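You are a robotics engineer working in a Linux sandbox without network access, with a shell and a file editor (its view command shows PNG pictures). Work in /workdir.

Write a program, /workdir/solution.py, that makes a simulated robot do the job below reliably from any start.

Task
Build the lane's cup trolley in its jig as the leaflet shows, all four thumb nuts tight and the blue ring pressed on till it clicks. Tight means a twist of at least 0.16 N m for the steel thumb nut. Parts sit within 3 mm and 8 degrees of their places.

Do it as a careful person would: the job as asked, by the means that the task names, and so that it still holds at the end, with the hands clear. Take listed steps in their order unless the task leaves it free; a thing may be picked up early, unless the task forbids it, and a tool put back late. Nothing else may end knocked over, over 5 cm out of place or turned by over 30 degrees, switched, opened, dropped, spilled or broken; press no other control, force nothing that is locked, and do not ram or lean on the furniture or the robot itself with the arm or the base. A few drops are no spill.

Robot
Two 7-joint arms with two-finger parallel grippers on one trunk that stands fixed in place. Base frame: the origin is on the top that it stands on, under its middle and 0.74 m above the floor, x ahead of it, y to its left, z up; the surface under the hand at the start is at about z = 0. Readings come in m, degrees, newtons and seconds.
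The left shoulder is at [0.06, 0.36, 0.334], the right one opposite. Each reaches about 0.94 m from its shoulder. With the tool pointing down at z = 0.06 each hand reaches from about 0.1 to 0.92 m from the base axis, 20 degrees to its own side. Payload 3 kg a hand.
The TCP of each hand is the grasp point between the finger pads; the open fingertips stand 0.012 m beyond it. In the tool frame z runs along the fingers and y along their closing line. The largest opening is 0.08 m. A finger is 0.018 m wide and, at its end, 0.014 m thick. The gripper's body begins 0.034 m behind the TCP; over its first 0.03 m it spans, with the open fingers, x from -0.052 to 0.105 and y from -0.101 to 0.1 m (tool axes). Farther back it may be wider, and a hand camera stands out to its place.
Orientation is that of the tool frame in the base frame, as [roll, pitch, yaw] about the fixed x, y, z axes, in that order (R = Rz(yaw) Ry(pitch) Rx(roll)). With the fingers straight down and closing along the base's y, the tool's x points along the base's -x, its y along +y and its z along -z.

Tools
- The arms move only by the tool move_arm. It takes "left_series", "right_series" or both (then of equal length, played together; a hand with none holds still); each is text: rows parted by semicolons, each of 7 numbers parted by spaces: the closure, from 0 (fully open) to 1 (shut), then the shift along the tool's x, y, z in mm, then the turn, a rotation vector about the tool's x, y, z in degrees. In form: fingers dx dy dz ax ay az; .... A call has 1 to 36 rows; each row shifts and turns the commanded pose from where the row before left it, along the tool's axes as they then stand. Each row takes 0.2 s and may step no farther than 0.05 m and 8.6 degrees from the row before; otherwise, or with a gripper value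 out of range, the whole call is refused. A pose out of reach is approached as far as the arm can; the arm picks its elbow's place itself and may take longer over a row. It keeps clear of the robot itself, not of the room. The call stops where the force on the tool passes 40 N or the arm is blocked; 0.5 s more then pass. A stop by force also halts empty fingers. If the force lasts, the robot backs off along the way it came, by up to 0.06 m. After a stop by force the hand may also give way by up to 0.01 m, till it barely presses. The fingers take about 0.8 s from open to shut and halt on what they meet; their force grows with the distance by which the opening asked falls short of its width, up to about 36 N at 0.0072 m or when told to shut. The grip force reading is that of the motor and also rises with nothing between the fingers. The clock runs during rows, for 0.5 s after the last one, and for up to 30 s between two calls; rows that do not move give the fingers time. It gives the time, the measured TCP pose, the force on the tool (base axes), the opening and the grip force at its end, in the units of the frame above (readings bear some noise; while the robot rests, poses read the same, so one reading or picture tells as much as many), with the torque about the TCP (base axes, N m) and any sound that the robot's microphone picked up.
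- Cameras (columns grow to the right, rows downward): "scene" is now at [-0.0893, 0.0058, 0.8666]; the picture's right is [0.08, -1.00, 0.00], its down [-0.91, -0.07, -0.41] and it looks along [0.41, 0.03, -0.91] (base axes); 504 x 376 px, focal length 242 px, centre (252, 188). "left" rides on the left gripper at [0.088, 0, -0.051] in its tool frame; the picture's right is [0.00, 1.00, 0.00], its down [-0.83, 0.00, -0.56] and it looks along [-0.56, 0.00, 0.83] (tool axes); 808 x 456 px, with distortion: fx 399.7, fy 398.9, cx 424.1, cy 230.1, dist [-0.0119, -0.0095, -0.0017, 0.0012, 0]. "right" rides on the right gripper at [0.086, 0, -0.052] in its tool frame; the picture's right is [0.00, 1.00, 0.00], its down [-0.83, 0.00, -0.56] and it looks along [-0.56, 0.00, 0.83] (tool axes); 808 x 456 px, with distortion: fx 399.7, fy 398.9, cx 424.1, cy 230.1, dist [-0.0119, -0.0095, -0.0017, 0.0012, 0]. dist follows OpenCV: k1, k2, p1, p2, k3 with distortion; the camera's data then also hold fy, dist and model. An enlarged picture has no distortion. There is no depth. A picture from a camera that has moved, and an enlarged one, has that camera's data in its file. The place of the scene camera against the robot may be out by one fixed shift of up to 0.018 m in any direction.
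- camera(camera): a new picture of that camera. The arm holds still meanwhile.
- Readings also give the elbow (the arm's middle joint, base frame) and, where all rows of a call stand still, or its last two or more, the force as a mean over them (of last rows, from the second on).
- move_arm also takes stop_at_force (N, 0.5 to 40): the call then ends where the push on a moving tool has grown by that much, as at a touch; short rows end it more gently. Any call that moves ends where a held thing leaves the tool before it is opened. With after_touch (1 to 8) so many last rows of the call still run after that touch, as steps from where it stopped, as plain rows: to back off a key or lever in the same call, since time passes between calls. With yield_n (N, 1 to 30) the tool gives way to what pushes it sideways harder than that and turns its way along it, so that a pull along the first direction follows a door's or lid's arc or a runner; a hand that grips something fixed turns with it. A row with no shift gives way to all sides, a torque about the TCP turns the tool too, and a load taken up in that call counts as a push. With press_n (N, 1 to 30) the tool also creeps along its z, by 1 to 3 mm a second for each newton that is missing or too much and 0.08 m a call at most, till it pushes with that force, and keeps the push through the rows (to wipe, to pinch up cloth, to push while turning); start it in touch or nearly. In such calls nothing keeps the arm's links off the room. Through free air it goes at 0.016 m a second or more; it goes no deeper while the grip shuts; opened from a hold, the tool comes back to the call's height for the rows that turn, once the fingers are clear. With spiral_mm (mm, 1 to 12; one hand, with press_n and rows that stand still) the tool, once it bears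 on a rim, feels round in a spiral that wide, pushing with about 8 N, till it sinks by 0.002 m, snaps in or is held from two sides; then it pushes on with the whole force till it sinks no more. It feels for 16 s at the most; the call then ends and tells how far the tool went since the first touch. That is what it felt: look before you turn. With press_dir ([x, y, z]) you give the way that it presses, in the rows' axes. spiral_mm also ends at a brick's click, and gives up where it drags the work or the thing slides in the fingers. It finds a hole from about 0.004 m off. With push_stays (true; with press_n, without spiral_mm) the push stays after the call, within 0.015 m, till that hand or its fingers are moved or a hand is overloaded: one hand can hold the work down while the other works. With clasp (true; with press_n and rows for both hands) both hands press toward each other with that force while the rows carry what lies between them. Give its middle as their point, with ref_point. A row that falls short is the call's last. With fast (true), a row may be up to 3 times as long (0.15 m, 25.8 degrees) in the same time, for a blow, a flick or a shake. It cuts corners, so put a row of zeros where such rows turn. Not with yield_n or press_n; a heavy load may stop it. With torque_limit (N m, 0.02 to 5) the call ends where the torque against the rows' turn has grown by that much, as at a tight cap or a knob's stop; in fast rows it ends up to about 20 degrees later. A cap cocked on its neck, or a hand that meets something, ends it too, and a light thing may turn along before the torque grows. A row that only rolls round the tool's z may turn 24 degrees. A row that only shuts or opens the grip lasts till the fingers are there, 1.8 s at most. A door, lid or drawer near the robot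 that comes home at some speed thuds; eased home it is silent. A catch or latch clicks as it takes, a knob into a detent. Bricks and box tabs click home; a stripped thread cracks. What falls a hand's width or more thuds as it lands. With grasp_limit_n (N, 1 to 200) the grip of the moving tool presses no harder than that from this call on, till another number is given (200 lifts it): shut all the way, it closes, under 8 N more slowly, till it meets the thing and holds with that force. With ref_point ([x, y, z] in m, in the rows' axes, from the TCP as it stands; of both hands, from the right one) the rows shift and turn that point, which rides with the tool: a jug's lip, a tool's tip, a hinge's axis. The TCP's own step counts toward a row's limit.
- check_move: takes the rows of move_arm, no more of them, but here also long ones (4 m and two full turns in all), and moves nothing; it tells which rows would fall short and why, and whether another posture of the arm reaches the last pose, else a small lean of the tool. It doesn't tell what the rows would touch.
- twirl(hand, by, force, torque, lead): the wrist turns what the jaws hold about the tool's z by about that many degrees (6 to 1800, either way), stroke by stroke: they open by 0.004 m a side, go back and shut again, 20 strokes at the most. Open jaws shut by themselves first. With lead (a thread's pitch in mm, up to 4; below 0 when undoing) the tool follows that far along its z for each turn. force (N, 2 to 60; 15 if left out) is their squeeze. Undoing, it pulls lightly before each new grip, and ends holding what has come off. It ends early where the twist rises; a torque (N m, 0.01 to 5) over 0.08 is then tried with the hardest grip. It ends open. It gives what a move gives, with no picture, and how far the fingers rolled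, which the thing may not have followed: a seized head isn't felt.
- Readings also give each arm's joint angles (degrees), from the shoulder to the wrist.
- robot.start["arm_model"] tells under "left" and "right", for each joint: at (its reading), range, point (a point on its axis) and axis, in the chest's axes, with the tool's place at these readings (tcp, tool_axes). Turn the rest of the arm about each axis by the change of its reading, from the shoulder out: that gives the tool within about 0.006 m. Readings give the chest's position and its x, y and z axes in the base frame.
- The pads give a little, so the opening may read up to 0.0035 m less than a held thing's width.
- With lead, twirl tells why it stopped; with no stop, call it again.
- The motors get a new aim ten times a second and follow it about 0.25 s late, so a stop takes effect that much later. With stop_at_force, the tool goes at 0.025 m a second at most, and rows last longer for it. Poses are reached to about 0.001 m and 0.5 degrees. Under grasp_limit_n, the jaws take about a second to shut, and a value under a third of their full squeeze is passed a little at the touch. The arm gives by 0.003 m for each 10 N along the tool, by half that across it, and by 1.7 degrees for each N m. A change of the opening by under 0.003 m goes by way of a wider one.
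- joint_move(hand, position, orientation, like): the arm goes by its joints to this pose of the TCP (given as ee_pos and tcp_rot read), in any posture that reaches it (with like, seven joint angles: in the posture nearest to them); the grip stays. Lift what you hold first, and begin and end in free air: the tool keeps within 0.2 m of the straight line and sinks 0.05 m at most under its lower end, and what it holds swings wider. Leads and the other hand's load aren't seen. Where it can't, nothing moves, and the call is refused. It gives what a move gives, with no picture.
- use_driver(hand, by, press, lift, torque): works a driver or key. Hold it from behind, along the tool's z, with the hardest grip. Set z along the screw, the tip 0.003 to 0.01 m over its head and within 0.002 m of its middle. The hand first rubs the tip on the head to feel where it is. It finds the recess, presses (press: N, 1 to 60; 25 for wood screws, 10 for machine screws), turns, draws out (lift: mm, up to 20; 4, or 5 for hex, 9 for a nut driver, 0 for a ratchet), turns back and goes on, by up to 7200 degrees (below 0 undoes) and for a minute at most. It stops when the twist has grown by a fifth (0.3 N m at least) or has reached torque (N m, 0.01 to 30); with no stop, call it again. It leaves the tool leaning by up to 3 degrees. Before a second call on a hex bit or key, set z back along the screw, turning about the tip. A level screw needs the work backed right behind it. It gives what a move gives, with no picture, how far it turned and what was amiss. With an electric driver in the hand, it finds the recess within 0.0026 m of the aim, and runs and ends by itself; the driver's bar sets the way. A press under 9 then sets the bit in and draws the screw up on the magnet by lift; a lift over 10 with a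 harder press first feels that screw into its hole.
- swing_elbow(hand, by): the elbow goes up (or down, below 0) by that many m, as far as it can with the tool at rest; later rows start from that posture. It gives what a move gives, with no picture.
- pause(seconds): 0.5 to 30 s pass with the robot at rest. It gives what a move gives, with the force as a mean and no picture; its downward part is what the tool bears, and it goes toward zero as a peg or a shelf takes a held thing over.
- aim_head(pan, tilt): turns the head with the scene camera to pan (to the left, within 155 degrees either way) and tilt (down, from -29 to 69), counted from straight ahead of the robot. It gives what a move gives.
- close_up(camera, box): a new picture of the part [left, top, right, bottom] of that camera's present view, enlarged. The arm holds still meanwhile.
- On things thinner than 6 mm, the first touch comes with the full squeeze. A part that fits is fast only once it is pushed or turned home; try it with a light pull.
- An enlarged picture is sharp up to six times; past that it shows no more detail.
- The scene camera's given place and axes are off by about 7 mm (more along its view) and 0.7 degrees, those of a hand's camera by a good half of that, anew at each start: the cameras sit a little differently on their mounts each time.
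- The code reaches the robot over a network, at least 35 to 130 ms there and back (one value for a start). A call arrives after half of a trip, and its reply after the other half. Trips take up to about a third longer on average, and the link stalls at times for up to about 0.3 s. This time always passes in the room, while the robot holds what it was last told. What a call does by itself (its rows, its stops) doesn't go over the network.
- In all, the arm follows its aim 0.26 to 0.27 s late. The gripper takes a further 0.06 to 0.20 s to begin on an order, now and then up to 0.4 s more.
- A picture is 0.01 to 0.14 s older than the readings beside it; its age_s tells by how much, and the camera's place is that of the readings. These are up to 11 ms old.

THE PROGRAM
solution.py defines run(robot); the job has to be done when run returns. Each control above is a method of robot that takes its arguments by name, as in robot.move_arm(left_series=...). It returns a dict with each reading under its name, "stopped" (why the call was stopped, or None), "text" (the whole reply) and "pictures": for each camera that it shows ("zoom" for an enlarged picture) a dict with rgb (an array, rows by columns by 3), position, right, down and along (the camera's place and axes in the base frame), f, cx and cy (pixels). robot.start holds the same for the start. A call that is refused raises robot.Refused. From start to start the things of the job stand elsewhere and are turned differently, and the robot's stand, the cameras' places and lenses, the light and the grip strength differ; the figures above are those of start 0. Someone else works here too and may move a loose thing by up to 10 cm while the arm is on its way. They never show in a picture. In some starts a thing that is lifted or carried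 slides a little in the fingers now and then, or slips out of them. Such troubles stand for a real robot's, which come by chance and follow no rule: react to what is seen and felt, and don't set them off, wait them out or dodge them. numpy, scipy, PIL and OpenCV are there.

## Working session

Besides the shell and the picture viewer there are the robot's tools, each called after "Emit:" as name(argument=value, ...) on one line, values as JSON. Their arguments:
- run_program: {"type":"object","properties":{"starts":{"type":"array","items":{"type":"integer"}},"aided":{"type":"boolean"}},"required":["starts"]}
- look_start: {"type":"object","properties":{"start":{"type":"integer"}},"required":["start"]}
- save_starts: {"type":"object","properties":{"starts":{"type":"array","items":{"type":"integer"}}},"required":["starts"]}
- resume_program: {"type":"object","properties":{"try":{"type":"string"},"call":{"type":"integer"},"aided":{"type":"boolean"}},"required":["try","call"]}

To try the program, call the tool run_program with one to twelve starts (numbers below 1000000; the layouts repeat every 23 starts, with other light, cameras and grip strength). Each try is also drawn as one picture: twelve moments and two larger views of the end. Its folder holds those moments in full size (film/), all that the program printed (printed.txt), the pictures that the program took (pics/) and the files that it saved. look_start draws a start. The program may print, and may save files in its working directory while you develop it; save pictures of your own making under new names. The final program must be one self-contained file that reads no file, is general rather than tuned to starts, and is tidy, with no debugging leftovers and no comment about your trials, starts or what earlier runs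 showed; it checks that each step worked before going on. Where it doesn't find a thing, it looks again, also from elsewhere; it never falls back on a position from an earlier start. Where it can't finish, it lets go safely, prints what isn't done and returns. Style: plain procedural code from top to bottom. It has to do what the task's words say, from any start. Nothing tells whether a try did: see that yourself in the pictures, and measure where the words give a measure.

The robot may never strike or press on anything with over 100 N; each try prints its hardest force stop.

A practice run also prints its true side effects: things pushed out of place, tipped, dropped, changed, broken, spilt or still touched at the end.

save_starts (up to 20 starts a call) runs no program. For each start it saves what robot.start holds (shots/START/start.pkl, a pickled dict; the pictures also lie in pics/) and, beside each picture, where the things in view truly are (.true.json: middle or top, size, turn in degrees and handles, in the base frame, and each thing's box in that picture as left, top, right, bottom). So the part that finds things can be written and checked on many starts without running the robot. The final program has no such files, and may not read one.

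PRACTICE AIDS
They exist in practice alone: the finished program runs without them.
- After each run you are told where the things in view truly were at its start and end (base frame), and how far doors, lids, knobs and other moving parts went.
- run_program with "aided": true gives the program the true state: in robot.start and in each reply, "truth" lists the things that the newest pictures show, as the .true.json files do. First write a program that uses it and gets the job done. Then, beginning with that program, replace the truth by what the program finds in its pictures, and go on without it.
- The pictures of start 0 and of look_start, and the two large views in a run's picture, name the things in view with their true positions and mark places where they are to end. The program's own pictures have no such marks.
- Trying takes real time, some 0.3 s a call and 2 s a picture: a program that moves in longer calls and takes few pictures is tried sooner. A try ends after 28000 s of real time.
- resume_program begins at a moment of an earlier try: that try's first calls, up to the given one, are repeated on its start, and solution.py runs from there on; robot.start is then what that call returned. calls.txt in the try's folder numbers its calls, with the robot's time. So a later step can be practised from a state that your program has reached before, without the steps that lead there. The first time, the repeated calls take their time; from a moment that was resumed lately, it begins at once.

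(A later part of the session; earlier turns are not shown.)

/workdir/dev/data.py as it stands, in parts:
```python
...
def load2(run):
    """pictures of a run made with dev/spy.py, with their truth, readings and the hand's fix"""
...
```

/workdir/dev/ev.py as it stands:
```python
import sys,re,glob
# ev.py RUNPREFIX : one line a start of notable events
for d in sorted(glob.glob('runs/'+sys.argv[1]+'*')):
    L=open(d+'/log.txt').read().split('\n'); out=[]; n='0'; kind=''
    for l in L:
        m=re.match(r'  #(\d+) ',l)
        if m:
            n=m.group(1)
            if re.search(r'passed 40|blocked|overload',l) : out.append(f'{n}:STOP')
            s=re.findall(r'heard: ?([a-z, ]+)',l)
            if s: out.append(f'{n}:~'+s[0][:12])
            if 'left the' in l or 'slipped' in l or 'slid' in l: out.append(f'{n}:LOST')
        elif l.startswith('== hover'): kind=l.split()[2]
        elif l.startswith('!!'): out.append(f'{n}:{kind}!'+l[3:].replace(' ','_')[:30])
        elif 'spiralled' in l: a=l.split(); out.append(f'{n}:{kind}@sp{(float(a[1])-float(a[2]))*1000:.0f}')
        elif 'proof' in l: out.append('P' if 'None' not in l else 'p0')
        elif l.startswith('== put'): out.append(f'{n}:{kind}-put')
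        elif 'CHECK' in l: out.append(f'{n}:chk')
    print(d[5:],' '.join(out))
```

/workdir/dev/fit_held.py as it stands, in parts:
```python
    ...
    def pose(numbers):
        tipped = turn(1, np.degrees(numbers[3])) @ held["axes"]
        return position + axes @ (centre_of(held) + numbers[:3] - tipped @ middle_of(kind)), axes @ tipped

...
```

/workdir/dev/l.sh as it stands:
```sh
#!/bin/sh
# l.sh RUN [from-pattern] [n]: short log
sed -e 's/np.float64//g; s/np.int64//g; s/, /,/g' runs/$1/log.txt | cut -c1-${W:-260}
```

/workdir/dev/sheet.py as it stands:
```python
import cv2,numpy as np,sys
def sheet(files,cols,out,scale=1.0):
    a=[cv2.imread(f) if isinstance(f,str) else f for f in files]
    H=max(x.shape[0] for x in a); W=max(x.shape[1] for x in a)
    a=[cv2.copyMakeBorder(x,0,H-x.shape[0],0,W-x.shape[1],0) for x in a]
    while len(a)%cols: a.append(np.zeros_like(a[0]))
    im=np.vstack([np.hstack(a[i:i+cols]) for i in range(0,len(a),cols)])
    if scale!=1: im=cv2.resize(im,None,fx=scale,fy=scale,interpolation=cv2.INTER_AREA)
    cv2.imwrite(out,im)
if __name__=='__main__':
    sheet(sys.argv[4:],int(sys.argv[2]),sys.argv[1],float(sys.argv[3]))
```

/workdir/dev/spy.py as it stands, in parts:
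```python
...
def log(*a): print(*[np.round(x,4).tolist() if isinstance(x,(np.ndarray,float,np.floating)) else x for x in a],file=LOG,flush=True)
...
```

```bash
cd /workdir; for s in 10 4 5 7 12; do echo "== $s"; grep -n -E "passed its limit" runs/028_start$s/log.txt | sed 's/, /,/g' | cut -c1-170; done; sed -i 's/passed 40|blocked/passed its limit|blocked/' dev/ev.py; cat dev/data.py
```

```text
== 10
382:  #340 j 480.9 r [0.2462,-0.0119,0.0199] [164.5,-8.6,-13.9] F [0.2,-0.8,1.6] T -0.01 w 0.0222 32.2 [6,38,52,140,-62,49,-54]  ['stops so far: 1,the hardest at 40 N','s
383:  #341 j 482.1 r [0.252,-0.0064,0.0228] [167.6,-7.0,-19.8] F [-2.6,-2.7,0.6] T 0.09 w 0.0222 32.1 [6,36,50,141,-60,44,-52]  ['stops so far: 2,the hardest at 51 N','st
384:  #342 j 483.4 r [0.2853,-0.0169,0.0335] [171.7,-5.2,-37.7] F [1.4,1.4,1.0] T 0.02 w 0.0222 31.6 [7,29,43,143,-49,34,-48]  ['stops so far: 3,the hardest at 51 N','sto
385:  #343 j 484.5 r [0.2849,-0.0164,0.0335] [172.2,-5.0,-37.9] F [-1.8,-0.6,0.3] T 0.03 w 0.0222 32.3 [7,29,43,143,-50,33,-48]  ['stops so far: 4,the hardest at 51 N','s
386:  #344 j 485.1 r [0.2847,-0.0159,0.033] [172.0,-5.0,-37.8] F [-1.3,0.6,-0.7] T -0.02 w 0.0222 31.8 [7,29,43,143,-50,33,-48]  ['stops so far: 5,the hardest at 51 N','s
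== 4
590:  #524 m 875.7 l [0.3055,0.1091,0.0594] [-179.9,0.1,-153.9] F [-0.4,-0.1,-0.7] T 0.02 w 0.0193 0.1 [56,8,-8,164,9,8,66] {'torque_limit': 0.07} ['stops so far: 1,the h
603:  #536 m 910.0 l [0.3055,0.1084,0.0595] [180.0,0.1,179.1] F [0.4,0.5,-0.5] T 0.01 w 0.0189 0.1 [47,8,-1,164,1,8,44] {'torque_limit': 0.07} ['stops so far: 2,the harde
613:  #545 m 934.1 l [0.3051,0.1082,0.0596] [-180.0,-0.3,-44.6] F [0.3,-0.7,-0.5] T -0.03 w 0.0233 0.0 [-6,13,41,161,-44,12,-148] {} ['stops so far: 3,the hardest at 40 N
== 5
213:  #191 j 251.1 l [0.0536,-0.0828,0.0192] [-165.4,21.5,-33.5] F [0.0,-0.4,1.6] T -0.02 w 0.0108 25.3 [36,46,49,127,-34,54,-105]  ['stops so far: 1,the hardest at 40 N'
== 7
58:  #55 m 78.5 l [0.3757,0.1206,0.0351] [-179.5,0.0,45.0] F [0.1,1.7,0.5] T -0.02 w 0.024 0.0 [13,19,18,153,-32,11,-74] {} ['stops so far: 1,the hardest at 40 N','stoppe
== 12
377:  #336 m 504.1 l [0.3483,0.0671,0.0671] [180.0,-0.1,-140.7] F [-0.8,0.1,0.3] T 0.04 w 0.0213 31.1 [10,15,30,152,-26,16,104] {'stop_at_force': 6} ['stops so far: 1,the
import sys,pickle,glob,cv2,numpy as np
sys.path.insert(0,'/workdir/dev')
from sheet import sheet
exec(''.join(open(f).read() for f in sorted(glob.glob('/workdir/src/[1-6]*.py'))))
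np.set_printoptions(suppress=True,precision=4,linewidth=200)
NAMES={'belt clamp':'clamp','sensor tag':'tag','brass bush':'bush','guide wheel':'wheel','trolley deck':'deck','steel thumb nut':'nut','cup ring':'ring','leaflet':'leaflet','trolley chassis':'chassis'}
def load(run):
    S=pickle.load(open(run+'/saved.pkl','rb'))
    for s in S:
        s['pic']['rgb']=cv2.imdecode(s['pic']['rgb'],1)
        T=s.get('truth') or []; T=T['things'] if isinstance(T,dict) else T
        s['T']=[dict(t,kind=NAMES.get(t['name'],t['name'])) for t in T]
    return S
log=lambda *a:None
import json,re
def load2(run):
    """pictures of a run made with dev/spy.py, with their truth, readings and the hand's fix"""
    R=pickle.load(open(run+'/rec.pkl','rb')); F=sorted(glob.glob(run+'/pics/*_zoom.png'),key=lambda f:int(f.split('/')[-1].split('_')[0]))[-len(R):]
    L=open(run+'/log.txt').read().split('\n'); fix={}; last=None; tag=''; tags={}
    for l in L:
        m=re.match(r'  #(\d+) picture (\w+)',l)
        if m: last=m.group(2); tags[int(m.group(1))]=tag; tag='after'
        if l.startswith('=='): tag=' '.join(l.split()[1:3])
        if l.startswith('jig fit'): fix[last]=np.array(json.loads(l[8:l.index(']')+1]))[:6]/1000
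    for r,f in zip(R,F):
        r['file']=f; r['tag']=tags.get(r['n'],''); r['fix']=fix.get(r['cam'],np.zeros(6)); r['T']=[dict(t,kind=NAMES.get(t['name'],t['name'])) for t in r['truth']]
    return R
def pic_of(r): return dict(json.load(open(r['file'][:-4]+'.json')),rgb=cv2.imread(r['file'])[...,::-1])
def view2(r):
    p=pic_of(r); v=remounted(view_of(p,balanced(p['rgb'])),r['fix']); pos,ax=tool_pose(r,r['cam'])
    return dict(v,clear_rows=project(v,pos+ax@[0.012,0,FINGERTIP])[1])
def bgr(v): return (np.clip(v['rgb'],0,1)*255).astype(np.uint8)[...,::-1].copy()
```

```bash
cd /workdir; W=200 dev/l.sh 028_start4 | awk '/#44[0-9] /{f=1} f' | sed "s/\['stops so far[^]]*\]//" | head -60
```

```text
  #440 m 705.6 l [0.3869,0.1882,0.063] [180.0,0.3,-123.9] F [-0.5,-0.4,-0.5] T 0.0 w 0.03 0.0 [40,9,-10,160,8,10,79] {} 
  #441 m 707.0 l [0.3868,0.188,0.124] [180.0,0.3,-123.9] F [1.4,0.1,-0.2] T 0.0 w 0.03 0.1 [41,-4,-14,162,-3,22,86] {} 
  #443 picture left [('wheel',[0.386,0.188,0.029],-83.0,0),('bush',[0.387,0.188,0.029],-24.0,0),('nut',[0.387,0.188,0.054],-7.0,0)]
  #444 j 716.0 l [0.1073,-0.0378,0.1267] [179.9,30.0,-60.1] F [-0.6,0.2,0.0] T 0.01 w 0.03 0.1 [95,12,-15,136,14,62,-171]  
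== hover nut [0.1071,-0.0378,0.0] left 69 140.0
  #446 m 717.0 l [0.1073,-0.0377,0.1267] [179.9,30.0,-60.0] F [-0.1,0.2,0.2] T -0.01 w 0.0377 0.0 [95,12,-15,136,14,62,-171] {} 
  #448 picture left [('nut',[0.104,-0.04,0.007],128.0,0)]
seen [('ring',[0.1497,0.0434],0.7),('nut',[0.1037,-0.0407],1.1)]
   grip 69 140.0 3.0 0
  #449 m 719.9 l [0.1045,-0.0416,0.0613] [179.9,30.1,-60.1] F [-0.2,0.3,-0.1] T -0.03 w 0.0377 0.0 [96,22,-15,134,19,55,-175] {} 
  #450 m 722.5 l [0.1033,-0.0414,0.0165] [179.9,30.0,-60.0] F [-0.4,-0.8,0.0] T 0.0 w 0.0377 0.0 [96,29,-14,132,23,50,-178] {'stop_at_force': 8} 
  #451 m 723.6 l [0.1031,-0.0415,0.0164] [179.9,30.0,-60.0] F [-1.1,0.6,-0.2] T 0.03 w 0.0217 36.6 [96,29,-14,132,23,50,-178] {} 
  #452 m 725.4 l [0.1035,-0.0396,0.1253] [179.9,30.0,-60.0] F [-0.5,0.3,-0.3] T 0.03 w 0.0217 35.6 [95,12,-15,135,15,62,-171] {} 
   held [7.8662,-0.0106,14.5098]
  #453 j 729.0 l [0.558,0.3204,0.1249] [-179.9,30.1,0.0] F [-0.9,-0.5,-0.4] T -0.02 w 0.0217 35.9 [4,26,0,113,2,71,-177]  
== put down [0.558,0.32,0.0] 12 -30.0
  #455 m 730.7 l [0.5588,0.3192,0.0324] [-179.9,30.1,0.0] F [-0.2,-0.5,-0.6] T -0.01 w 0.0217 35.6 [3,37,1,111,2,62,-177] {} 
  #456 m 732.4 l [0.5578,0.3193,0.0166] [-179.9,30.1,0.0] F [0.5,0.8,0.7] T -0.02 w 0.0217 35.5 [3,39,1,111,2,60,-177] {'stop_at_force': 4} 
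  #457 m 733.6 l [0.5578,0.3193,0.0165] [-179.9,30.1,0.0] F [0.5,0.0,-0.2] T 0.02 w 0.0299 0.2 [3,39,1,111,2,60,-177] {} 
  #458 m 735.4 l [0.5584,0.3225,0.1238] [-179.9,30.1,0.0] F [0.9,-0.1,0.1] T -0.02 w 0.0299 0.0 [2,26,2,113,1,71,-177] {} 
  #459 j 738.9 l [0.558,0.32,0.1249] [-179.9,-0.1,-0.2] F [0.5,-0.3,-0.8] T 0.01 w 0.0299 0.0 [5,13,-1,138,0,30,-176]  
== hover nut [0.558,0.32,0.0] left 64 0.0
  #461 m 740.0 l [0.5581,0.32,0.1248] [-179.9,-0.1,-0.2] F [0.1,-0.2,0.7] T -0.06 w 0.0376 0.0 [5,13,-1,138,0,30,-176] {} 
  #463 picture left [('nut',[0.557,0.319,0.007],-173.0,0)]
seen [('nut',[0.5573,0.3195],1.2)]
   grip 96 0.0 3.0 0
  #464 m 743.2 l [0.5587,0.3204,0.0601] [-179.9,-0.1,-0.2] F [-0.5,1.5,-0.6] T -0.02 w 0.0376 0.1 [7,22,-2,136,2,21,-177] {} 
  #465 m 745.6 l [0.5571,0.3191,0.0152] [-179.9,-0.1,-0.2] F [-0.8,0.8,0.2] T 0.0 w 0.0376 0.1 [6,29,-1,135,2,16,-177] {'stop_at_force': 8} 
  #466 m 746.7 l [0.5571,0.3191,0.015] [-179.9,-0.1,-0.2] F [0.2,-0.1,0.2] T -0.02 w 0.0215 36.0 [6,29,-1,135,2,16,-177] {} 
  #467 m 748.5 l [0.5578,0.3184,0.1254] [-179.9,0.0,-0.2] F [0.8,0.0,0.0] T -0.04 w 0.0215 35.7 [5,12,-1,138,0,30,-176] {} 
   held [0.1747,0.0122,15.201]
  #468 j 752.0 l [0.4807,0.2098,0.1289] [179.9,-0.6,82.2] F [0.5,-0.8,0.4] T -0.02 w 0.0001 28.1 [22,5,-3,148,-1,27,-77]  ['heard: thud','stopped (left hand): the held thing left the tool; the command
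== over nut left None None
REFUSED joint_move it found no way there; nothing moved
  #469 j 754.0 l [0.4228,0.1606,0.4237] [180.0,0.4,112.3] F [0.5,-0.2,0.4] T 0.01 w 0.0001 27.6 [29,-26,-1,132,0,74,-39]  
REFUSED joint_move it found no way there; nothing moved
  #470 j 755.4 l [0.3149,0.1923,0.5526] [-179.8,0.3,127.1] F [-0.3,0.2,-0.5] T -0.04 w 0.0001 28.2 [34,-42,0,124,0,98,-19]  
  #471 j 756.7 l [0.1742,0.2705,0.6384] [180.0,0.1,141.8] F [0.9,0.6,-1.0] T 0.01 w 0.0001 28.4 [37,-58,0,116,0,122,-1]  
  #474 picture scene []
  #475 picture scene []
  #476 picture scene []
  #477 picture scene []
  #478 picture scene []
  #479 picture scene []
things [('ring',[0.154,0.045],0.7),('nut',[0.557,0.321],2.0)]
  #480 j 765.2 l [0.5569,0.321,0.1241] [-179.7,-0.2,179.8] F [-0.5,0.3,0.1] T 0.0 w 0.0001 28.1 [12,13,-7,138,4,30,2]  
== hover nut [0.5573,0.321,0.0] left 0 0.0
  #482 m 766.4 l [0.5567,0.321,0.1253] [-179.8,-0.1,179.8] F [-0.8,0.1,0.0] T 0.0 w 0.0379 0.0 [12,12,-7,138,4,30,2] {} 
  #484 picture left [('nut',[0.555,0.318,0.01],-143.0,47)]
seen [('nut',[0.5555,0.3183],2.4)]
   grip 0 0.0 3.0 0
  #485 m 769.6 l [0.5569,0.3175,0.0585] [-179.8,-0.1,179.8] F [-0.1,0.3,0.9] T -0.01 w 0.0379 0.2 [9,22,-3,137,4,21,2] {} 
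  #486 m 772.0 l [0.5554,0.3185,0.0141] [-179.8,-0.1,179.8] F [0.1,-0.6,-0.1] T -0.03 w 0.0379 0.0 [8,29,-2,135,5,16,1] {'stop_at_force': 8} 
  #487 m 773.1 l [0.5554,0.3185,0.014] [-179.8,-0.1,179.8] F [0.1,0.0,0.4] T -0.01 w 0.0222 35.9 [8,29,-2,135,5,16,1] {} 
  #488 m 774.9 l [0.5554,0.3165,0.1237] [-179.8,-0.2,179.8] F [0.2,0.9,-0.3] T 0.03 w 0.0222 36.7 [9,13,-4,138,2,30,3] {} 
   held [-0.1278,0.0244,14.1003]
  #489 j 777.7 l [0.3066,0.1088,0.1248] [180.0,-0.1,-140.9] F [-0.3,0.2,0.4] T 0.01 w 0.0222 35.8 [50,-7,-5,165,-2,22,86]  
== over nut left 0 0.0
  #492 picture left [('wheel',[0.306,0.109,0.029],-18.0,0),('nut',[0.306,0.11,0.121],-105.0,48)]
   expect [0.3066,0.109,0.1175]
```

```bash
cd /workdir; cat > dev/w.sh <<'EOF'
#!/bin/sh
# w.sh RUN FROM TO : log between call numbers, compact
sed -e 's/np.float64//g; s/np.int64//g; s/, /,/g' runs/$1/log.txt | awk -v a=$2 -v b=$3 '/^  #/{n=substr($1,2)+0} n>=a&&n<=b' | sed -e "s/'stops so far[^']*',\?//; s/\[\]//; s/; the commanded pose.*//; s/ {} / /; s/stopped in row/stop/; s/ hand): the/)/; s/force on the tool/F/; s/(the readings are from after the stop)//" | { if [ -z "$J" ]; then sed -E 's/ \[-?[0-9]+(,-?[0-9]+){6}\]//'; else cat; fi; } | cut -c1-${W:-190}
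EOF
chmod +x dev/w.sh; echo 7; dev/w.sh 028_start7 53 56; dev/w.sh 028_start7 412 424; echo 12; dev/w.sh 028_start12 331 339; echo 10; J=1 dev/w.sh 028_start10 336 346
```

```text
7
  #53 m 75.6 l [0.375,0.1215,0.0513] [-179.7,0.0,45.0] F [0.0,-0.4,1.1] T -0.02 w 0.0152 32.1 
  #54 m 77.5 l [0.3749,0.1214,0.0345] [-179.7,0.0,45.0] F [0.2,-1.0,0.9] T 0.04 w 0.0152 31.9 {'stop_at_force': 6} ["stop 5 (left) F changed by as much as was asked
   lowered 0.0153 0.016
  #55 m 78.5 l [0.3757,0.1206,0.0351] [-179.5,0.0,45.0] F [0.1,1.7,0.5] T -0.02 w 0.024 0.0 ['stop 1 (left) F passed its limit at 40 N 
  #56 m 80.2 l [0.3753,0.1212,0.1257] [-179.8,0.0,45.0] F [0.6,0.5,-0.4] T 0.02 w 0.0245 0.1 
  #412 m 730.2 l [0.3877,0.1901,0.0636] [-179.8,-0.1,-26.6] F [-0.4,0.2,0.2] T 0.02 w 0.019 0.1 {'torque_limit': 0.07} 
  #413 m 733.7 l [0.3871,0.1896,0.064] [179.8,-0.1,-122.3] F [-0.7,0.4,0.1] T -0.02 w 0.031 0.1 
  #414 m 737.1 l [0.3876,0.1896,0.064] [-179.9,0.3,-26.7] F [0.5,0.7,-0.5] T 0.03 w 0.019 0.0 {'torque_limit': 0.07} 
  #415 m 740.6 l [0.3881,0.1896,0.0635] [-180.0,-0.1,-122.7] F [0.0,-1.0,0.7] T -0.01 w 0.0307 0.0 
  #416 m 744.0 l [0.3878,0.1902,0.0631] [-179.9,0.0,-26.7] F [0.0,0.3,0.8] T 0.02 w 0.0189 0.1 {'torque_limit': 0.07} 
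  #417 m 747.7 l [0.3875,0.1898,0.0632] [179.7,0.2,-122.5] F [0.2,-0.9,-1.4] T 0.02 w 0.0307 0.1 
  #418 m 751.1 l [0.3875,0.1896,0.0639] [-179.8,0.2,-27.0] F [0.4,0.2,-0.3] T 0.03 w 0.0187 0.1 {'torque_limit': 0.07} 
  #419 m 754.5 l [0.3871,0.1898,0.0643] [179.8,0.0,-122.7] F [0.0,0.1,-0.4] T 0.01 w 0.0309 0.1 
  #420 m 758.0 l [0.3879,0.1895,0.0634] [-179.9,0.3,-26.7] F [1.0,-0.1,-0.7] T 0.05 w 0.0188 0.1 {'torque_limit': 0.07} 
  #421 m 761.4 l [0.3873,0.1901,0.0636] [179.9,0.2,-122.5] F [-0.3,-0.2,-0.1] T 0.01 w 0.0309 0.1 
!! not in
  #422 m 762.9 l [0.3864,0.1894,0.1244] [179.9,0.2,-122.8] F [-0.1,1.2,-0.1] T -0.02 w 0.0309 0.1 
REFUSED joint_move it found no way there; nothing moved
  #423 j 765.4 l [0.3821,0.1466,0.399] [177.3,2.4,-170.3] F [0.0,0.1,-0.6] T 0.0 w 0.0309 0.0  
REFUSED joint_move it found no way there; nothing moved
  #424 j 767.0 l [0.2953,0.1801,0.5383] [177.5,1.3,166.2] F [0.7,-0.2,0.6] T 0.03 w 0.0309 0.1  
12
  #331 picture left [('bush',[0.348,0.067,0.029],-37.0,0),('wheel',[0.348,0.067,0.029],-58.0,0),('nut',[0.349,0.067,0.117],7.0,0)]
   expect [0.3488,0.0667,0.1176]
  #332 m 500.0 l [0.349,0.0663,0.0968] [-179.9,-0.1,-140.3] F [0.2,-0.4,-0.8] T 0.01 w 0.0213 31.8 
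  #333 m 501.0 l [0.3484,0.0663,0.0769] [-179.9,-0.1,-140.3] F [-0.3,0.6,-0.4] T 0.0 w 0.0213 31.2 
  #334 m 501.9 l [0.3482,0.0675,0.0768] [-179.9,-0.1,-140.3] F [-0.2,0.2,-0.2] T -0.01 w 0.0213 31.7 
  #335 m 502.7 l [0.3484,0.0669,0.0768] [-179.9,-0.1,-140.8] F [-0.1,-0.2,0.3] T -0.02 w 0.0213 31.3 
  #336 m 504.1 l [0.3483,0.0671,0.0671] [180.0,-0.1,-140.7] F [-0.8,0.1,0.3] T 0.04 w 0.0213 31.1 {'stop_at_force': 6} ['stop 4 (left) F passed its limit at 40 N 
   lowered 0.0531 0.047
  #337 m 507.3 l [0.3484,0.067,0.0666] [179.7,-0.3,-44.2] F [-0.1,-1.8,-2.9] T 0.0 w 0.0212 14.3 {'torque_limit': 0.07} 
  #338 m 510.9 l [0.3485,0.0671,0.0656] [-179.7,-0.1,-140.8] F [-0.6,1.2,-0.6] T 0.01 w 0.0308 0.0 
  #339 m 514.6 l [0.3483,0.0668,0.0654] [-179.9,-0.1,-44.8] F [-0.9,1.8,0.2] T 0.04 w 0.0217 16.2 {'torque_limit': 0.07} 
10
  #336 m 472.9 r [0.0442,0.1018,0.0579] [179.8,0.1,60.0] F [0.4,0.0,0.2] T -0.02 w 0.0382 0.1 [12,64,72,136,-83,60,-97] 
  #337 m 475.3 r [0.0413,0.1029,0.0156] [179.9,0.0,60.0] F [-0.2,0.5,-0.4] T -0.02 w 0.0382 0.0 [16,67,66,134,-88,57,-95] {'stop_at_force': 8} 
  #338 m 476.5 r [0.0413,0.1029,0.0155] [179.9,0.0,60.0] F [0.3,0.6,-0.1] T -0.02 w 0.0222 32.2 [16,66,66,134,-88,57,-95] 
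  #339 m 478.2 r [0.0426,0.1018,0.1264] [179.8,0.0,59.9] F [0.3,0.1,-0.3] T 0.02 w 0.0222 31.9 [7,60,83,138,-74,64,-100] 
   held [-0.367,-0.0122,15.6008]
  #340 j 480.9 r [0.2462,-0.0119,0.0199] [164.5,-8.6,-13.9] F [0.2,-0.8,1.6] T -0.01 w 0.0222 32.2 [6,38,52,140,-62,49,-54]  ['stopped (right) F passed its limit at 40 N 
  #341 j 482.1 r [0.252,-0.0064,0.0228] [167.6,-7.0,-19.8] F [-2.6,-2.7,0.6] T 0.09 w 0.0222 32.1 [6,36,50,141,-60,44,-52]  ['stopped (right) F passed its limit at 51 N 
  #342 j 483.4 r [0.2853,-0.0169,0.0335] [171.7,-5.2,-37.7] F [1.4,1.4,1.0] T 0.02 w 0.0222 31.6 [7,29,43,143,-49,34,-48]  ['stopped (right) F passed its limit at 40 N 
  #343 j 484.5 r [0.2849,-0.0164,0.0335] [172.2,-5.0,-37.9] F [-1.8,-0.6,0.3] T 0.03 w 0.0222 32.3 [7,29,43,143,-50,33,-48]  ['stopped (right) F passed its limit at 40 N 
  #344 j 485.1 r [0.2847,-0.0159,0.033] [172.0,-5.0,-37.8] F [-1.3,0.6,-0.7] T -0.02 w 0.0222 31.8 [7,29,43,143,-50,33,-48]  ['stopped (right) F passed its limit at 40 N 
  #345 j 489.3 r [0.4141,-0.0157,0.125] [179.9,-0.1,89.7] F [-0.3,0.1,-0.6] T 0.02 w 0.0222 32.3 [-24,30,65,136,-45,40,-194]  
== put down [0.414,-0.016,0.0] 18 0.0
```

```bash
cd /workdir; dev/w.sh 028_start7 368 392 | cut -c1-150; grep -n "joint_move" runs/028_start10/calls.txt | awk -F: '$1>338 && $1<356' | cut -c1-330 | head -8; J=1 dev/w.sh 028_start5 188 193;  grep "joint_move" runs/028_start5/calls.txt | awk '$1+0>188 && $1+0<196' | cut -c1-330
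```

```text
  #369 picture left [('wheel',[0.349,0.067,0.029],166.0,0),('nut',[0.349,0.067,0.054],153.0,0)]
  #370 j 612.5 l [0.4508,0.0533,0.1251] [179.9,0.0,-60.3] F [-0.9,-0.2,-0.7] T 0.03 w 0.0295 0.0  
== hover nut [0.4509,0.0528,0.0] left 64 0.0001
  #372 m 613.6 l [0.4508,0.0533,0.125] [179.9,0.0,-60.2] F [0.0,0.2,-1.0] T -0.01 w 0.0374 0.1 
  #374 picture left [('nut',[0.451,0.052,0.007],-114.0,0)]
seen [('nut',[0.4517,0.0513],0.8)]
   grip 64 0.0 3.0 43
  #375 m 617.0 l [0.4518,0.0519,0.0593] [179.9,0.1,-60.2] F [-0.1,-0.7,0.7] T -0.03 w 0.0374 0.0 
  #376 m 619.5 l [0.4518,0.0523,0.0134] [179.9,0.1,-60.2] F [0.8,-0.9,0.5] T 0.01 w 0.0374 0.2 {'stop_at_force': 8} 
  #377 m 620.5 l [0.4519,0.0524,0.0135] [179.9,0.0,-60.2] F [1.6,0.0,1.0] T -0.03 w 0.0223 32.0 
  #378 m 622.3 l [0.4517,0.052,0.1238] [179.9,0.0,-60.2] F [0.5,-0.8,0.0] T -0.01 w 0.0223 31.9 
   held [0.8719,-0.0122,13.3995]
  #379 j 629.6 l [0.3877,0.1895,0.1249] [179.9,0.0,-122.9] F [-0.1,0.5,-0.5] T -0.03 w 0.0223 31.5  
== over nut left 0 0.0
  #382 picture left [('bush',[0.387,0.187,0.029],-55.0,0),('wheel',[0.387,0.188,0.029],-179.0,0),('nut',[0.388,0.189,0.119],-177.0,0)]
   expect [0.3873,0.1888,0.1185]
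  #383 m 632.3 l [0.3871,0.1906,0.096] [179.8,0.0,-122.9] F [-0.3,-0.5,-0.6] T 0.05 w 0.0223 31.8 
  #384 m 633.3 l [0.3876,0.1898,0.0767] [179.9,0.0,-122.9] F [0.2,-0.5,-0.6] T 0.02 w 0.0223 32.1 
  #385 m 634.5 l [0.3878,0.1895,0.0722] [179.9,0.0,-122.9] F [-0.6,-0.7,-0.1] T -0.01 w 0.0222 31.8 {'stop_at_force': 6} ["stop 3 (left) F changed by 
   lowered 0.0588 0.047
  #386 m 637.9 l [0.3875,0.1895,0.0723] [-180.0,-0.1,-26.4] F [-0.6,0.3,0.8] T -0.02 w 0.0229 13.8 {'torque_limit': 0.07} 
  #387 m 641.3 l [0.3875,0.1892,0.0719] [-180.0,0.0,-122.4] F [-0.4,-0.4,0.0] T 0.01 w 0.0305 0.1 
  #388 m 646.0 l [0.3883,0.1911,0.0722] [-179.7,0.0,-26.7] F [3.2,5.0,1.9] T 0.02 w 0.0193 2.5 {'torque_limit': 0.07} 
  #389 m 650.4 l [0.3871,0.19,0.0706] [179.8,0.0,-122.5] F [0.3,-0.5,-0.2] T -0.02 w 0.031 0.0 
  #390 m 653.9 l [0.3878,0.1895,0.0702] [179.9,0.2,-26.9] F [-0.1,0.1,-0.5] T 0.04 w 0.0188 0.1 {'torque_limit': 0.07} 
  #391 m 657.3 l [0.3879,0.1896,0.0691] [180.0,0.2,-122.8] F [-0.2,0.9,-0.7] T 0.01 w 0.0306 0.1 
  #392 m 660.8 l [0.3875,0.1899,0.0687] [-179.8,0.0,-26.9] F [0.0,-0.3,0.5] T 0.0 w 0.0188 0.0 {'torque_limit': 0.07} 
340:340 480.9 s joint_move
341:341 482.1 s joint_move
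342:342 483.4 s joint_move
343:343 484.5 s joint_move
344:344 485.1 s joint_move
345:345 489.3 s joint_move
351:351 501.5 s joint_move
352:352 502.7 s joint_move
  #188 m 245.7 l [0.0318,-0.0946,0.022] [-179.8,-0.1,-60.1] F [-1.3,0.0,-0.5] T 0.0 w 0.0283 0.1 [18,62,65,136,-86,54,-94] {'stop_at_force': 8} 
  #189 m 246.9 l [0.0318,-0.0946,0.0221] [-179.9,-0.1,-60.1] F [-0.1,-0.4,-0.4] T 0.0 w 0.0107 25.4 [18,62,65,136,-86,54,-94] 
  #190 m 248.7 l [0.033,-0.094,0.1265] [-179.8,0.0,-60.1] F [0.3,-0.2,-0.5] T -0.02 w 0.0107 25.2 [7,56,82,140,-71,60,-100] 
   held [0.8404,0.0454,22.0019]
  #191 j 251.1 l [0.0536,-0.0828,0.0192] [-165.4,21.5,-33.5] F [0.0,-0.4,1.6] T -0.02 w 0.0108 25.3 [36,46,49,127,-34,54,-105]  ['stopped (left) F passed its limit at 40 N 
  #192 j 252.7 l [0.3805,-0.2319,0.2101] [165.7,-6.3,5.7] F [0.9,-0.6,1.0] T 0.02 w 0.0108 24.7 [39,25,24,111,-18,32,-102]  
  #193 j 254.0 l [0.3059,-0.1094,0.1255] [-179.8,0.0,29.7] F [-0.1,-0.6,-0.6] T -0.03 w 0.0108 24.9 [58,16,4,131,-2,32,-86]  
== over bush left 9 4.371
191 251.1 s joint_move
192 252.7 s joint_move
193 254.0 s joint_move
```

```bash
cd /workdir; cat > dev/slides.py <<'EOF'
import sys,re,glob,ast,numpy as np
for d in sorted(glob.glob('runs/'+sys.argv[1]+'*')):
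    L=open(d+'/log.txt').read().replace('np.float64','').split('\n'); out=[]; kind='';pic=None; low=[]
    for i,l in enumerate(L):
        if l.startswith('== over'): kind=l.split()[2]
        m=re.match(r'  #(\d+) picture \w+ (.*)',l)
        if m: pic=ast.literal_eval(m.group(2)); n=m.group(1)
        if 'expect' in l:
            e=np.array(ast.literal_eval(l.split('expect')[1].strip()))
            c=[p for p in pic if p[0]==kind and p[1][2]>.08]
            if c:
                dd=(np.array(c[0][1])-e)*1000
                if np.abs(dd).max()>2.4 or c[0][3]>2: out.append(f'{n}:{kind}{dd.round().astype(int).tolist()}t{c[0][3]}'.replace(' ',''))
        if 'lowered' in l and kind=='nut': low.append(round(float(l.split()[1])*1000,1))
    print(d[5:],' '.join(out),'| nuts',*low)
EOF
python3 dev/slides.py 028;  dev/w.sh 028_start4 270 290 | grep -v picture | cut -c1-170; dev/w.sh 028_start8 88 140 | grep -v picture | cut -c1-150 | head -24
```

```text
028_start1  | nuts
028_start10  | nuts 52.7 56.3 52.8 57.2
028_start11  | nuts 52.5 53.1 54.4 53.0
028_start12  | nuts 52.8 53.1 52.5
028_start13  | nuts 53.1 52.9 52.8 53.0
028_start14 249:wheel[1,1,-3]t0 | nuts 53.2 52.7 58.0
028_start3  | nuts 53.1 53.0 52.5 52.7
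028_start4 95:bush[0,-1,-3]t0 492:nut[-1,1,4]t48 | nuts 52.5 53.1 54.8 60.9
028_start5 196:bush[-4,-2,4]t1 | nuts 52.3 52.1 57.4 52.3
028_start7  | nuts 57.1 52.3 58.8 56.5
028_start8  | nuts
028_start9  | nuts 57.5 58.6 58.7 52.1
seen [('deck',[0.1799,0.2279],0.0)]
deck [0.1782,0.229,0.0013] [0.1779,0.2292,0.0005] 101.6407 0.4106 0.0008 0.8465
   grip 3 0.0 2.9999 0
  #271 m 346.2 r [0.1784,0.2282,0.0649] [179.9,0.2,-33.1] F [-0.2,0.0,0.0] T 0.03 w 0.0683 0.0 
  #272 m 348.6 r [0.1788,0.2288,0.019] [179.8,0.2,-33.1] F [-0.5,0.3,-0.4] T 0.02 w 0.0683 0.1 {'stop_at_force': 8} 
  #273 m 350.3 r [0.1792,0.2291,0.0196] [179.5,0.0,-33.2] F [-0.6,-0.4,0.7] T -0.01 w 0.0508 35.7 
  #274 m 352.2 r [0.1783,0.2286,0.1262] [179.5,0.0,-33.2] F [1.7,-1.6,0.6] T -0.01 w 0.0509 35.1 
   held [-0.9256,0.027,18.4543]
  #275 j 354.4 r [0.3671,0.1256,0.1256] [-179.8,0.2,-89.6] F [-0.4,0.4,-0.4] T 0.0 w 0.0 21.6  ['stopped (right) held thing left the tool
  #276 j 357.3 r [0.3515,0.103,0.0816] [172.1,10.4,9.4] F [0.3,0.3,0.4] T -0.01 w 0.0 21.4  
  #277 j 359.7 r [0.3667,0.1286,0.1257] [-179.8,0.3,90.6] F [-0.1,0.7,0.6] T -0.02 w 0.0 22.2  
== over deck right 0 0.0
  #279 j 365.1 r [0.175,-0.2705,0.6385] [-179.9,0.1,-142.0] F [-0.8,0.2,0.7] T 0.0 w 0.0 21.4  
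things [('deck',[0.27,0.196],0.0),('nut',[0.388,-0.073],0.2),('nut',[0.277,0.014],0.3),('nut',[0.495,0.165],0.4),('nut',[0.107,-0.038],0.5),('ring',[0.154,0.045],0.8)]
  #288 j 371.8 r [0.2702,0.1961,0.1294] [-179.8,0.0,-61.2] F [0.2,0.7,0.4] T 0.0 w 0.0 21.6  
== hover deck [0.27,0.196,0.004] right 3 0.0
  #290 m 373.2 r [0.2702,0.196,0.1294] [-179.7,0.1,-61.2] F [0.0,-0.4,0.3] T 0.0 w 0.0679 0.1 
  #88 m 117.8 l [0.53,0.2124,0.0215] [-179.9,0.1,165.1] F [0.9,-0.8,0.0] T -0.01 w 0.028 0.1 {'stop_at_force': 8} 
  #89 m 119.0 l [0.5298,0.2122,0.0216] [-179.9,0.1,165.1] F [0.4,-0.3,0.2] T 0.01 w 0.0114 21.4 
  #90 m 121.0 l [0.5296,0.2116,0.1205] [-179.9,0.1,165.1] F [0.3,-0.9,-0.3] T -0.01 w 0.0 16.3 ['stop 6 (left) held thing left the tool
   held [0.1041,0.0227,21.4979]
!! grip failed
  #91 m 122.2 l [0.5296,0.2116,0.1205] [-179.9,0.1,165.1] F [-0.6,-0.4,0.2] T -0.01 w 0.0278 0.0 
  #92 m 123.0 l [0.5298,0.2116,0.1246] [-179.9,0.1,165.1] F [0.8,0.1,0.3] T -0.01 w 0.0278 0.1 
  #93 j 125.7 l [0.4997,0.251,0.1257] [-179.8,0.3,179.9] F [-0.9,-0.5,0.1] T 0.0 w 0.0278 0.0  
== hover bush [0.5002,0.2503,0.0] left 0 0.0
  #95 m 126.5 l [0.4999,0.2506,0.1256] [-179.9,0.2,179.7] F [0.4,0.0,0.4] T 0.02 w 0.0278 0.2 
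seen [('wheel',[0.4504,0.2643],0.3),('wheel',[0.5688,0.2865],0.4),('bush',[0.5046,0.2495],9.4)]
   standing 9.4274 lying 6.52 163.0108
   grip 0 120.0 2.9127 0
  #98 j 130.4 l [0.5012,0.2496,0.1193] [179.9,21.1,162.9] F [-0.4,-0.2,0.4] T 0.01 w 0.0278 0.0  
== hover bush [0.5177,0.2443,0.0102] left 4 40.4512
  #100 m 131.3 l [0.5012,0.2494,0.1193] [179.9,21.1,162.9] F [-0.3,0.2,-0.2] T -0.01 w 0.0278 0.1 
seen [('wheel',[0.5693,0.2866],0.6),('bush',[0.5038,0.2495],6.6)]
   standing 6.555 lying 5.2515 150.0491
   grip 188 131.0867 2.9988 0
  #103 j 136.9 l [0.5042,0.2498,0.1251] [-179.8,-0.1,150.1] F [0.2,1.3,-0.5] T 0.02 w 0.0278 0.0  
== hover bush [0.5038,0.2495,0.0] left 176 0.0
  #105 m 137.8 l [0.5041,0.2498,0.1252] [-179.9,0.0,150.1] F [-0.4,-1.0,0.8] T -0.01 w 0.0278 0.0 
seen [('wheel',[0.4506,0.2645],0.4),('wheel',[0.5686,0.2868],0.5),('bush',[0.5045,0.2491],9.2)]
   standing 9.1988 lying 6.6393 165.27
```

```bash
cd /workdir; cat dev/plan.py; ls shots | tr '\n' ' '; grep -h "^things" runs/028_start{1,12,14}/log.txt | cut -c1-700 | sed 's/, /,/g' | awk 'NR<=1||length>400'; dev/w.sh 028_start13 355 392 | grep -v "picture\|^seen" | cut -c1-150
```

```text
exec(open('/workdir/dev/data.py').read())
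import json,time
LIM=np.array([[-164.0, 164.0], [-99.0, 99.0], [-164.0, 164.0], [6.0, 174.0], [-164.0, 164.0], [-33.0, 179.0], [-209.0, 119.0]])
def layout(n):
    st=pickle.load(open(f'/workdir/shots/{n}/start.pkl','rb'))
    T={}
    for f in glob.glob(f'/workdir/shots/{n}/pics/000_*.true.json'):
        for t in json.load(open(f))['things']: T[tuple(t['centre'])]=dict(t,kind=NAMES[t['name']])
    T=list(T.values())
    L=[t for t in T if t['kind']=='leaflet']; yaw=L[0]['yaw'] if L else -135
    jig=(0.3677,0.1273,-135) if yaw<-90 else (0.3677,-0.1273,-45)
    job=dict(now=st,built=[],jig=jig,limits=LIM,shoulder={'right':np.array([.06,-.36,.334]),'left':np.array([.06,.36,.334])})
    job['leaflet']=(*from_frame((*L[0]['centre'][:2],yaw),[0,-.0965,0])[:2],yaw) if L else (*from_frame(jig,[0,.19,0])[:2],jig[2])
    job['free hand']=min(SIDE,key=lambda h:to_frame(job['leaflet'],job['shoulder'][h])[1])
    job['things']=[dict(kind=t['kind'],foot=at_height(t['centre'],t['centre'][2]-t['size'][2]/2),axes=turn(2,t['yaw'])) for t in T if t['kind'] in PARTS]
    return st,job
STARTS=[0,1,25]+list(range(3,23))
0 1 10 11 12 13 14 15 16 17 18 19 20 21 22 25 3 4 5 6 7 8 9 things [('deck',[0.526,-0.27],0.0),('nut',[0.222,-0.051],0.0),('bush',[0.351,0.024],0.4),('wheel',[0.114,0.024],0.4),('bush',[0.283,0.088],0.4),('nut',[0.662,-0.34],0.4),('wheel',[0.201,0.047],0.5),('nut',[0.474,-0.046],0.5),('bush',[0.241,-0.227],0.5),('wheel',[0.417,0.03],0.5),('wheel',[0.352,0.105],0.6),('ring',[0.312,-0.278],0.7),('bush',[0.122,-0.229],0.7),('nut',[0.661,-0.207],0.8),('clamp',[0.162,0.1],0.8),('tag',[0.154,-0.191],1.2)]
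things [('deck',[0.28,-0.116],0.0),('nut',[0.175,0.057],0.0),('nut',[0.289,0.157],0.0),('tag',[0.608,0.354],0.3),('bush',[0.557,0.451],0.4),('nut',[0.52,0.09],0.4),('bush',[0.309,0.244],0.5),('bush',[0.216,0.098],0.5),('wheel',[0.464,0.052],0.5),('clamp',[0.539,0.257],0.6),('wheel',[0.521,0.186],0.6),('wheel',[0.684,0.253],0.6),('wheel',[0.636,0.214],0.6),('ring',[0.226,0.013],0.8),('bush',[0.567,0.328],0.9)]
things [('deck',[0.294,-0.084],0.0),('nut',[0.181,0.275],0.2),('bush',[0.575,0.313],0.4),('bush',[0.308,0.253],0.4),('bush',[0.395,0.05],0.4),('tag',[0.548,0.278],0.4),('bush',[0.304,0.395],0.5),('wheel',[0.187,0.179],0.5),('wheel',[0.272,0.214],0.6),('ring',[0.073,-0.112],0.8),('wheel',[0.503,0.212],0.8),('clamp',[0.658,0.395],0.9),('nut',[0.184,-0.075],0.9),('nut',[0.159,0.046],1.0),('wheel',[0.519,0.103],1.1),('nut',[0.234,0.001],1.3)]
  #355 j 518.9 l [0.3343,-0.1961,0.1254] [179.9,12.0,135.0] F [-0.3,-0.3,0.2] T 0.02 w 0.0301 0.1  
== hover nut [0.3345,-0.1959,0.0] left 170 122.0
  #357 m 520.0 l [0.3344,-0.1959,0.1253] [180.0,12.0,135.1] F [0.3,-0.1,0.7] T 0.03 w 0.0382 0.1 
   grip 170 122.0 3.0 0
  #360 m 523.1 l [0.3308,-0.1973,0.0592] [180.0,12.0,135.1] F [0.3,-1.0,0.1] T -0.01 w 0.0382 0.0 
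  #361 m 524.6 l [0.3327,-0.1978,0.0475] [179.9,12.0,135.1] F [-0.3,-0.2,0.5] T 0.01 w 0.0382 0.0 {'stop_at_force': 8} ["stop 4 (left) F changed by as
!! grip failed
  #362 m 525.4 l [0.3326,-0.1977,0.0474] [180.0,12.0,135.1] F [0.7,-0.3,0.6] T 0.05 w 0.0382 0.0 
  #363 m 527.0 l [0.3316,-0.1969,0.1252] [180.0,12.0,135.1] F [1.2,-0.5,-0.3] T -0.01 w 0.0382 0.0 
  #364 j 529.5 l [0.3318,-0.1972,0.1252] [-179.8,-0.1,150.0] F [-0.5,0.5,0.8] T 0.01 w 0.0382 0.1  
== hover nut [0.3318,-0.197,0.0] left 176 0.0
  #366 m 530.4 l [0.3318,-0.1971,0.125] [-179.8,0.0,149.9] F [-0.2,-0.3,0.1] T 0.01 w 0.0382 0.0 
   grip 176 0.0 3.0 0
  #369 m 533.5 l [0.3318,-0.1976,0.0592] [-179.8,-0.1,149.9] F [0.3,-0.1,-0.9] T -0.01 w 0.0382 0.0 
  #370 m 535.8 l [0.3329,-0.1974,0.0285] [-180.0,0.0,149.9] F [-0.2,-0.3,0.7] T 0.02 w 0.0382 0.0 {'stop_at_force': 8} ["stop 8 (left) F changed by as
!! grip failed
  #371 m 536.6 l [0.3318,-0.1973,0.0283] [-179.8,-0.1,149.9] F [0.4,-0.1,0.2] T 0.01 w 0.0382 0.1 
  #372 m 538.2 l [0.3332,-0.1961,0.1249] [-179.8,0.0,149.9] F [-1.2,0.1,-0.2] T -0.02 w 0.0382 0.0 
  #373 j 540.4 l [0.332,-0.1972,0.1254] [-179.8,0.0,149.9] F [-0.1,-0.6,-0.5] T 0.0 w 0.0382 0.1  
== hover nut [0.332,-0.1973,0.0] left 176 0.0
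  #375 m 541.2 l [0.3321,-0.1972,0.1254] [-179.8,0.0,149.9] F [0.4,0.1,0.1] T 0.01 w 0.0382 0.1 
   grip 176 0.0 3.0 0
  #378 m 544.4 l [0.3323,-0.1975,0.0583] [-179.8,-0.1,149.9] F [0.7,0.1,-0.3] T 0.0 w 0.0382 0.0 
  #379 m 546.8 l [0.3316,-0.1972,0.0248] [180.0,0.0,150.0] F [0.0,0.0,0.6] T 0.03 w 0.0382 0.0 {'stop_at_force': 8} ["stop 9 (left) F changed by as mu
!! grip failed
  #380 m 547.6 l [0.3316,-0.1973,0.0252] [-179.9,0.0,150.0] F [-0.3,-0.4,-0.1] T 0.01 w 0.0382 0.0 
  #381 m 549.4 l [0.3317,-0.1961,0.1269] [-179.9,0.1,150.0] F [0.2,0.1,-0.4] T 0.01 w 0.0382 0.1 
  #382 j 551.5 l [0.3317,-0.1969,0.1249] [-179.9,0.0,150.0] F [0.5,-0.6,1.0] T 0.0 w 0.0382 0.0  
== hover nut [0.332,-0.1972,0.0] left 176 0.0
  #384 m 552.4 l [0.3318,-0.1969,0.1251] [-179.9,0.1,150.0] F [-0.1,-0.1,-0.3] T 0.0 w 0.0382 0.1 
   grip 176 0.0 3.0 0
  #387 m 555.6 l [0.3316,-0.1971,0.0612] [180.0,0.0,150.0] F [0.2,0.6,0.0] T -0.02 w 0.0382 0.0 
  #388 m 558.0 l [0.3319,-0.1967,0.0136] [-179.9,0.0,150.0] F [1.3,-0.4,0.7] T 0.01 w 0.0382 0.1 {'stop_at_force': 8} 
  #389 m 559.4 l [0.3319,-0.1967,0.0136] [-179.9,0.0,150.0] F [0.4,-1.5,0.7] T 0.02 w 0.0218 32.5 
  #390 m 561.2 l [0.3328,-0.1966,0.1241] [-179.9,0.0,150.0] F [0.7,0.5,0.0] T -0.02 w 0.0218 33.3 
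   held [-0.2528,0.0122,13.6006]
  #391 j 563.9 l [0.3483,0.0668,0.1244] [-179.8,0.1,-140.7] F [-0.9,0.4,-0.3] T -0.03 w 0.0218 33.0  
== over nut left 0 0.0
```

```bash
cd /workdir; cat > /tmp/a.py <<'EOF'
exec(open('dev/data.py').read())
R=load2('runs/028_start13')
last=None
for r in R:
    for t in r['T']:
        if t['kind']=='leaflet' and (t['centre'],t['yaw'],t['tilt'])!=last: last=(t['centre'],t['yaw'],t['tilt']); print(r['n'],last,t['size'])
ims=[cv2.imread(r['file']) for r in R if r['n'] in(359,368)]
R=load2('runs/028_start8'); ims+=[cv2.imread(r['file']) for r in R if r['n'] in(97,)]
R=load2('runs/028_start4'); ims+=[cv2.imread(r['file']) for r in R if r['n'] in(484,)]
print([i.shape for i in ims])
ims=[cv2.resize(i,(808,456)) for i in ims]
cv2.imwrite('/tmp/v.png',np.vstack([np.hstack(ims[:2]),np.hstack(ims[2:4])]))
EOF
python3 /tmp/a.py; grep -h "^work" runs/028_start13/log.txt | sed 's/np.float64//g' | cut -c1-250; J=1 dev/w.sh 028_start13 370 370
```

```text
17 ([0.568, -0.091, 0.133], -135.0, 0) [0.42, 0.193, 0.265]
377 ([0.569, -0.091, 0.133], -135.0, 0) [0.42, 0.193, 0.265]
386 ([0.57, -0.09, 0.133], -135.0, 0) [0.42, 0.193, 0.265]
[(455, 808, 3), (455, 808, 3), (455, 808, 3), (455, 808, 3)]
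work 1.9521000385284424 ((0.34400000000000003), (0.136), (45.0)) ((0.4783502884254439), (-0.012492424049175332), (-135.0))
  #370 m 535.8 l [0.3329,-0.1974,0.0285] [-180.0,0.0,149.9] F [-0.2,-0.3,0.7] T 0.02 w 0.0382 0.0 [64,40,0,110,1,31,33] {'stop_at_force': 8} ["stop 8 (left) F changed by as much as was asked
!! grip failed
```

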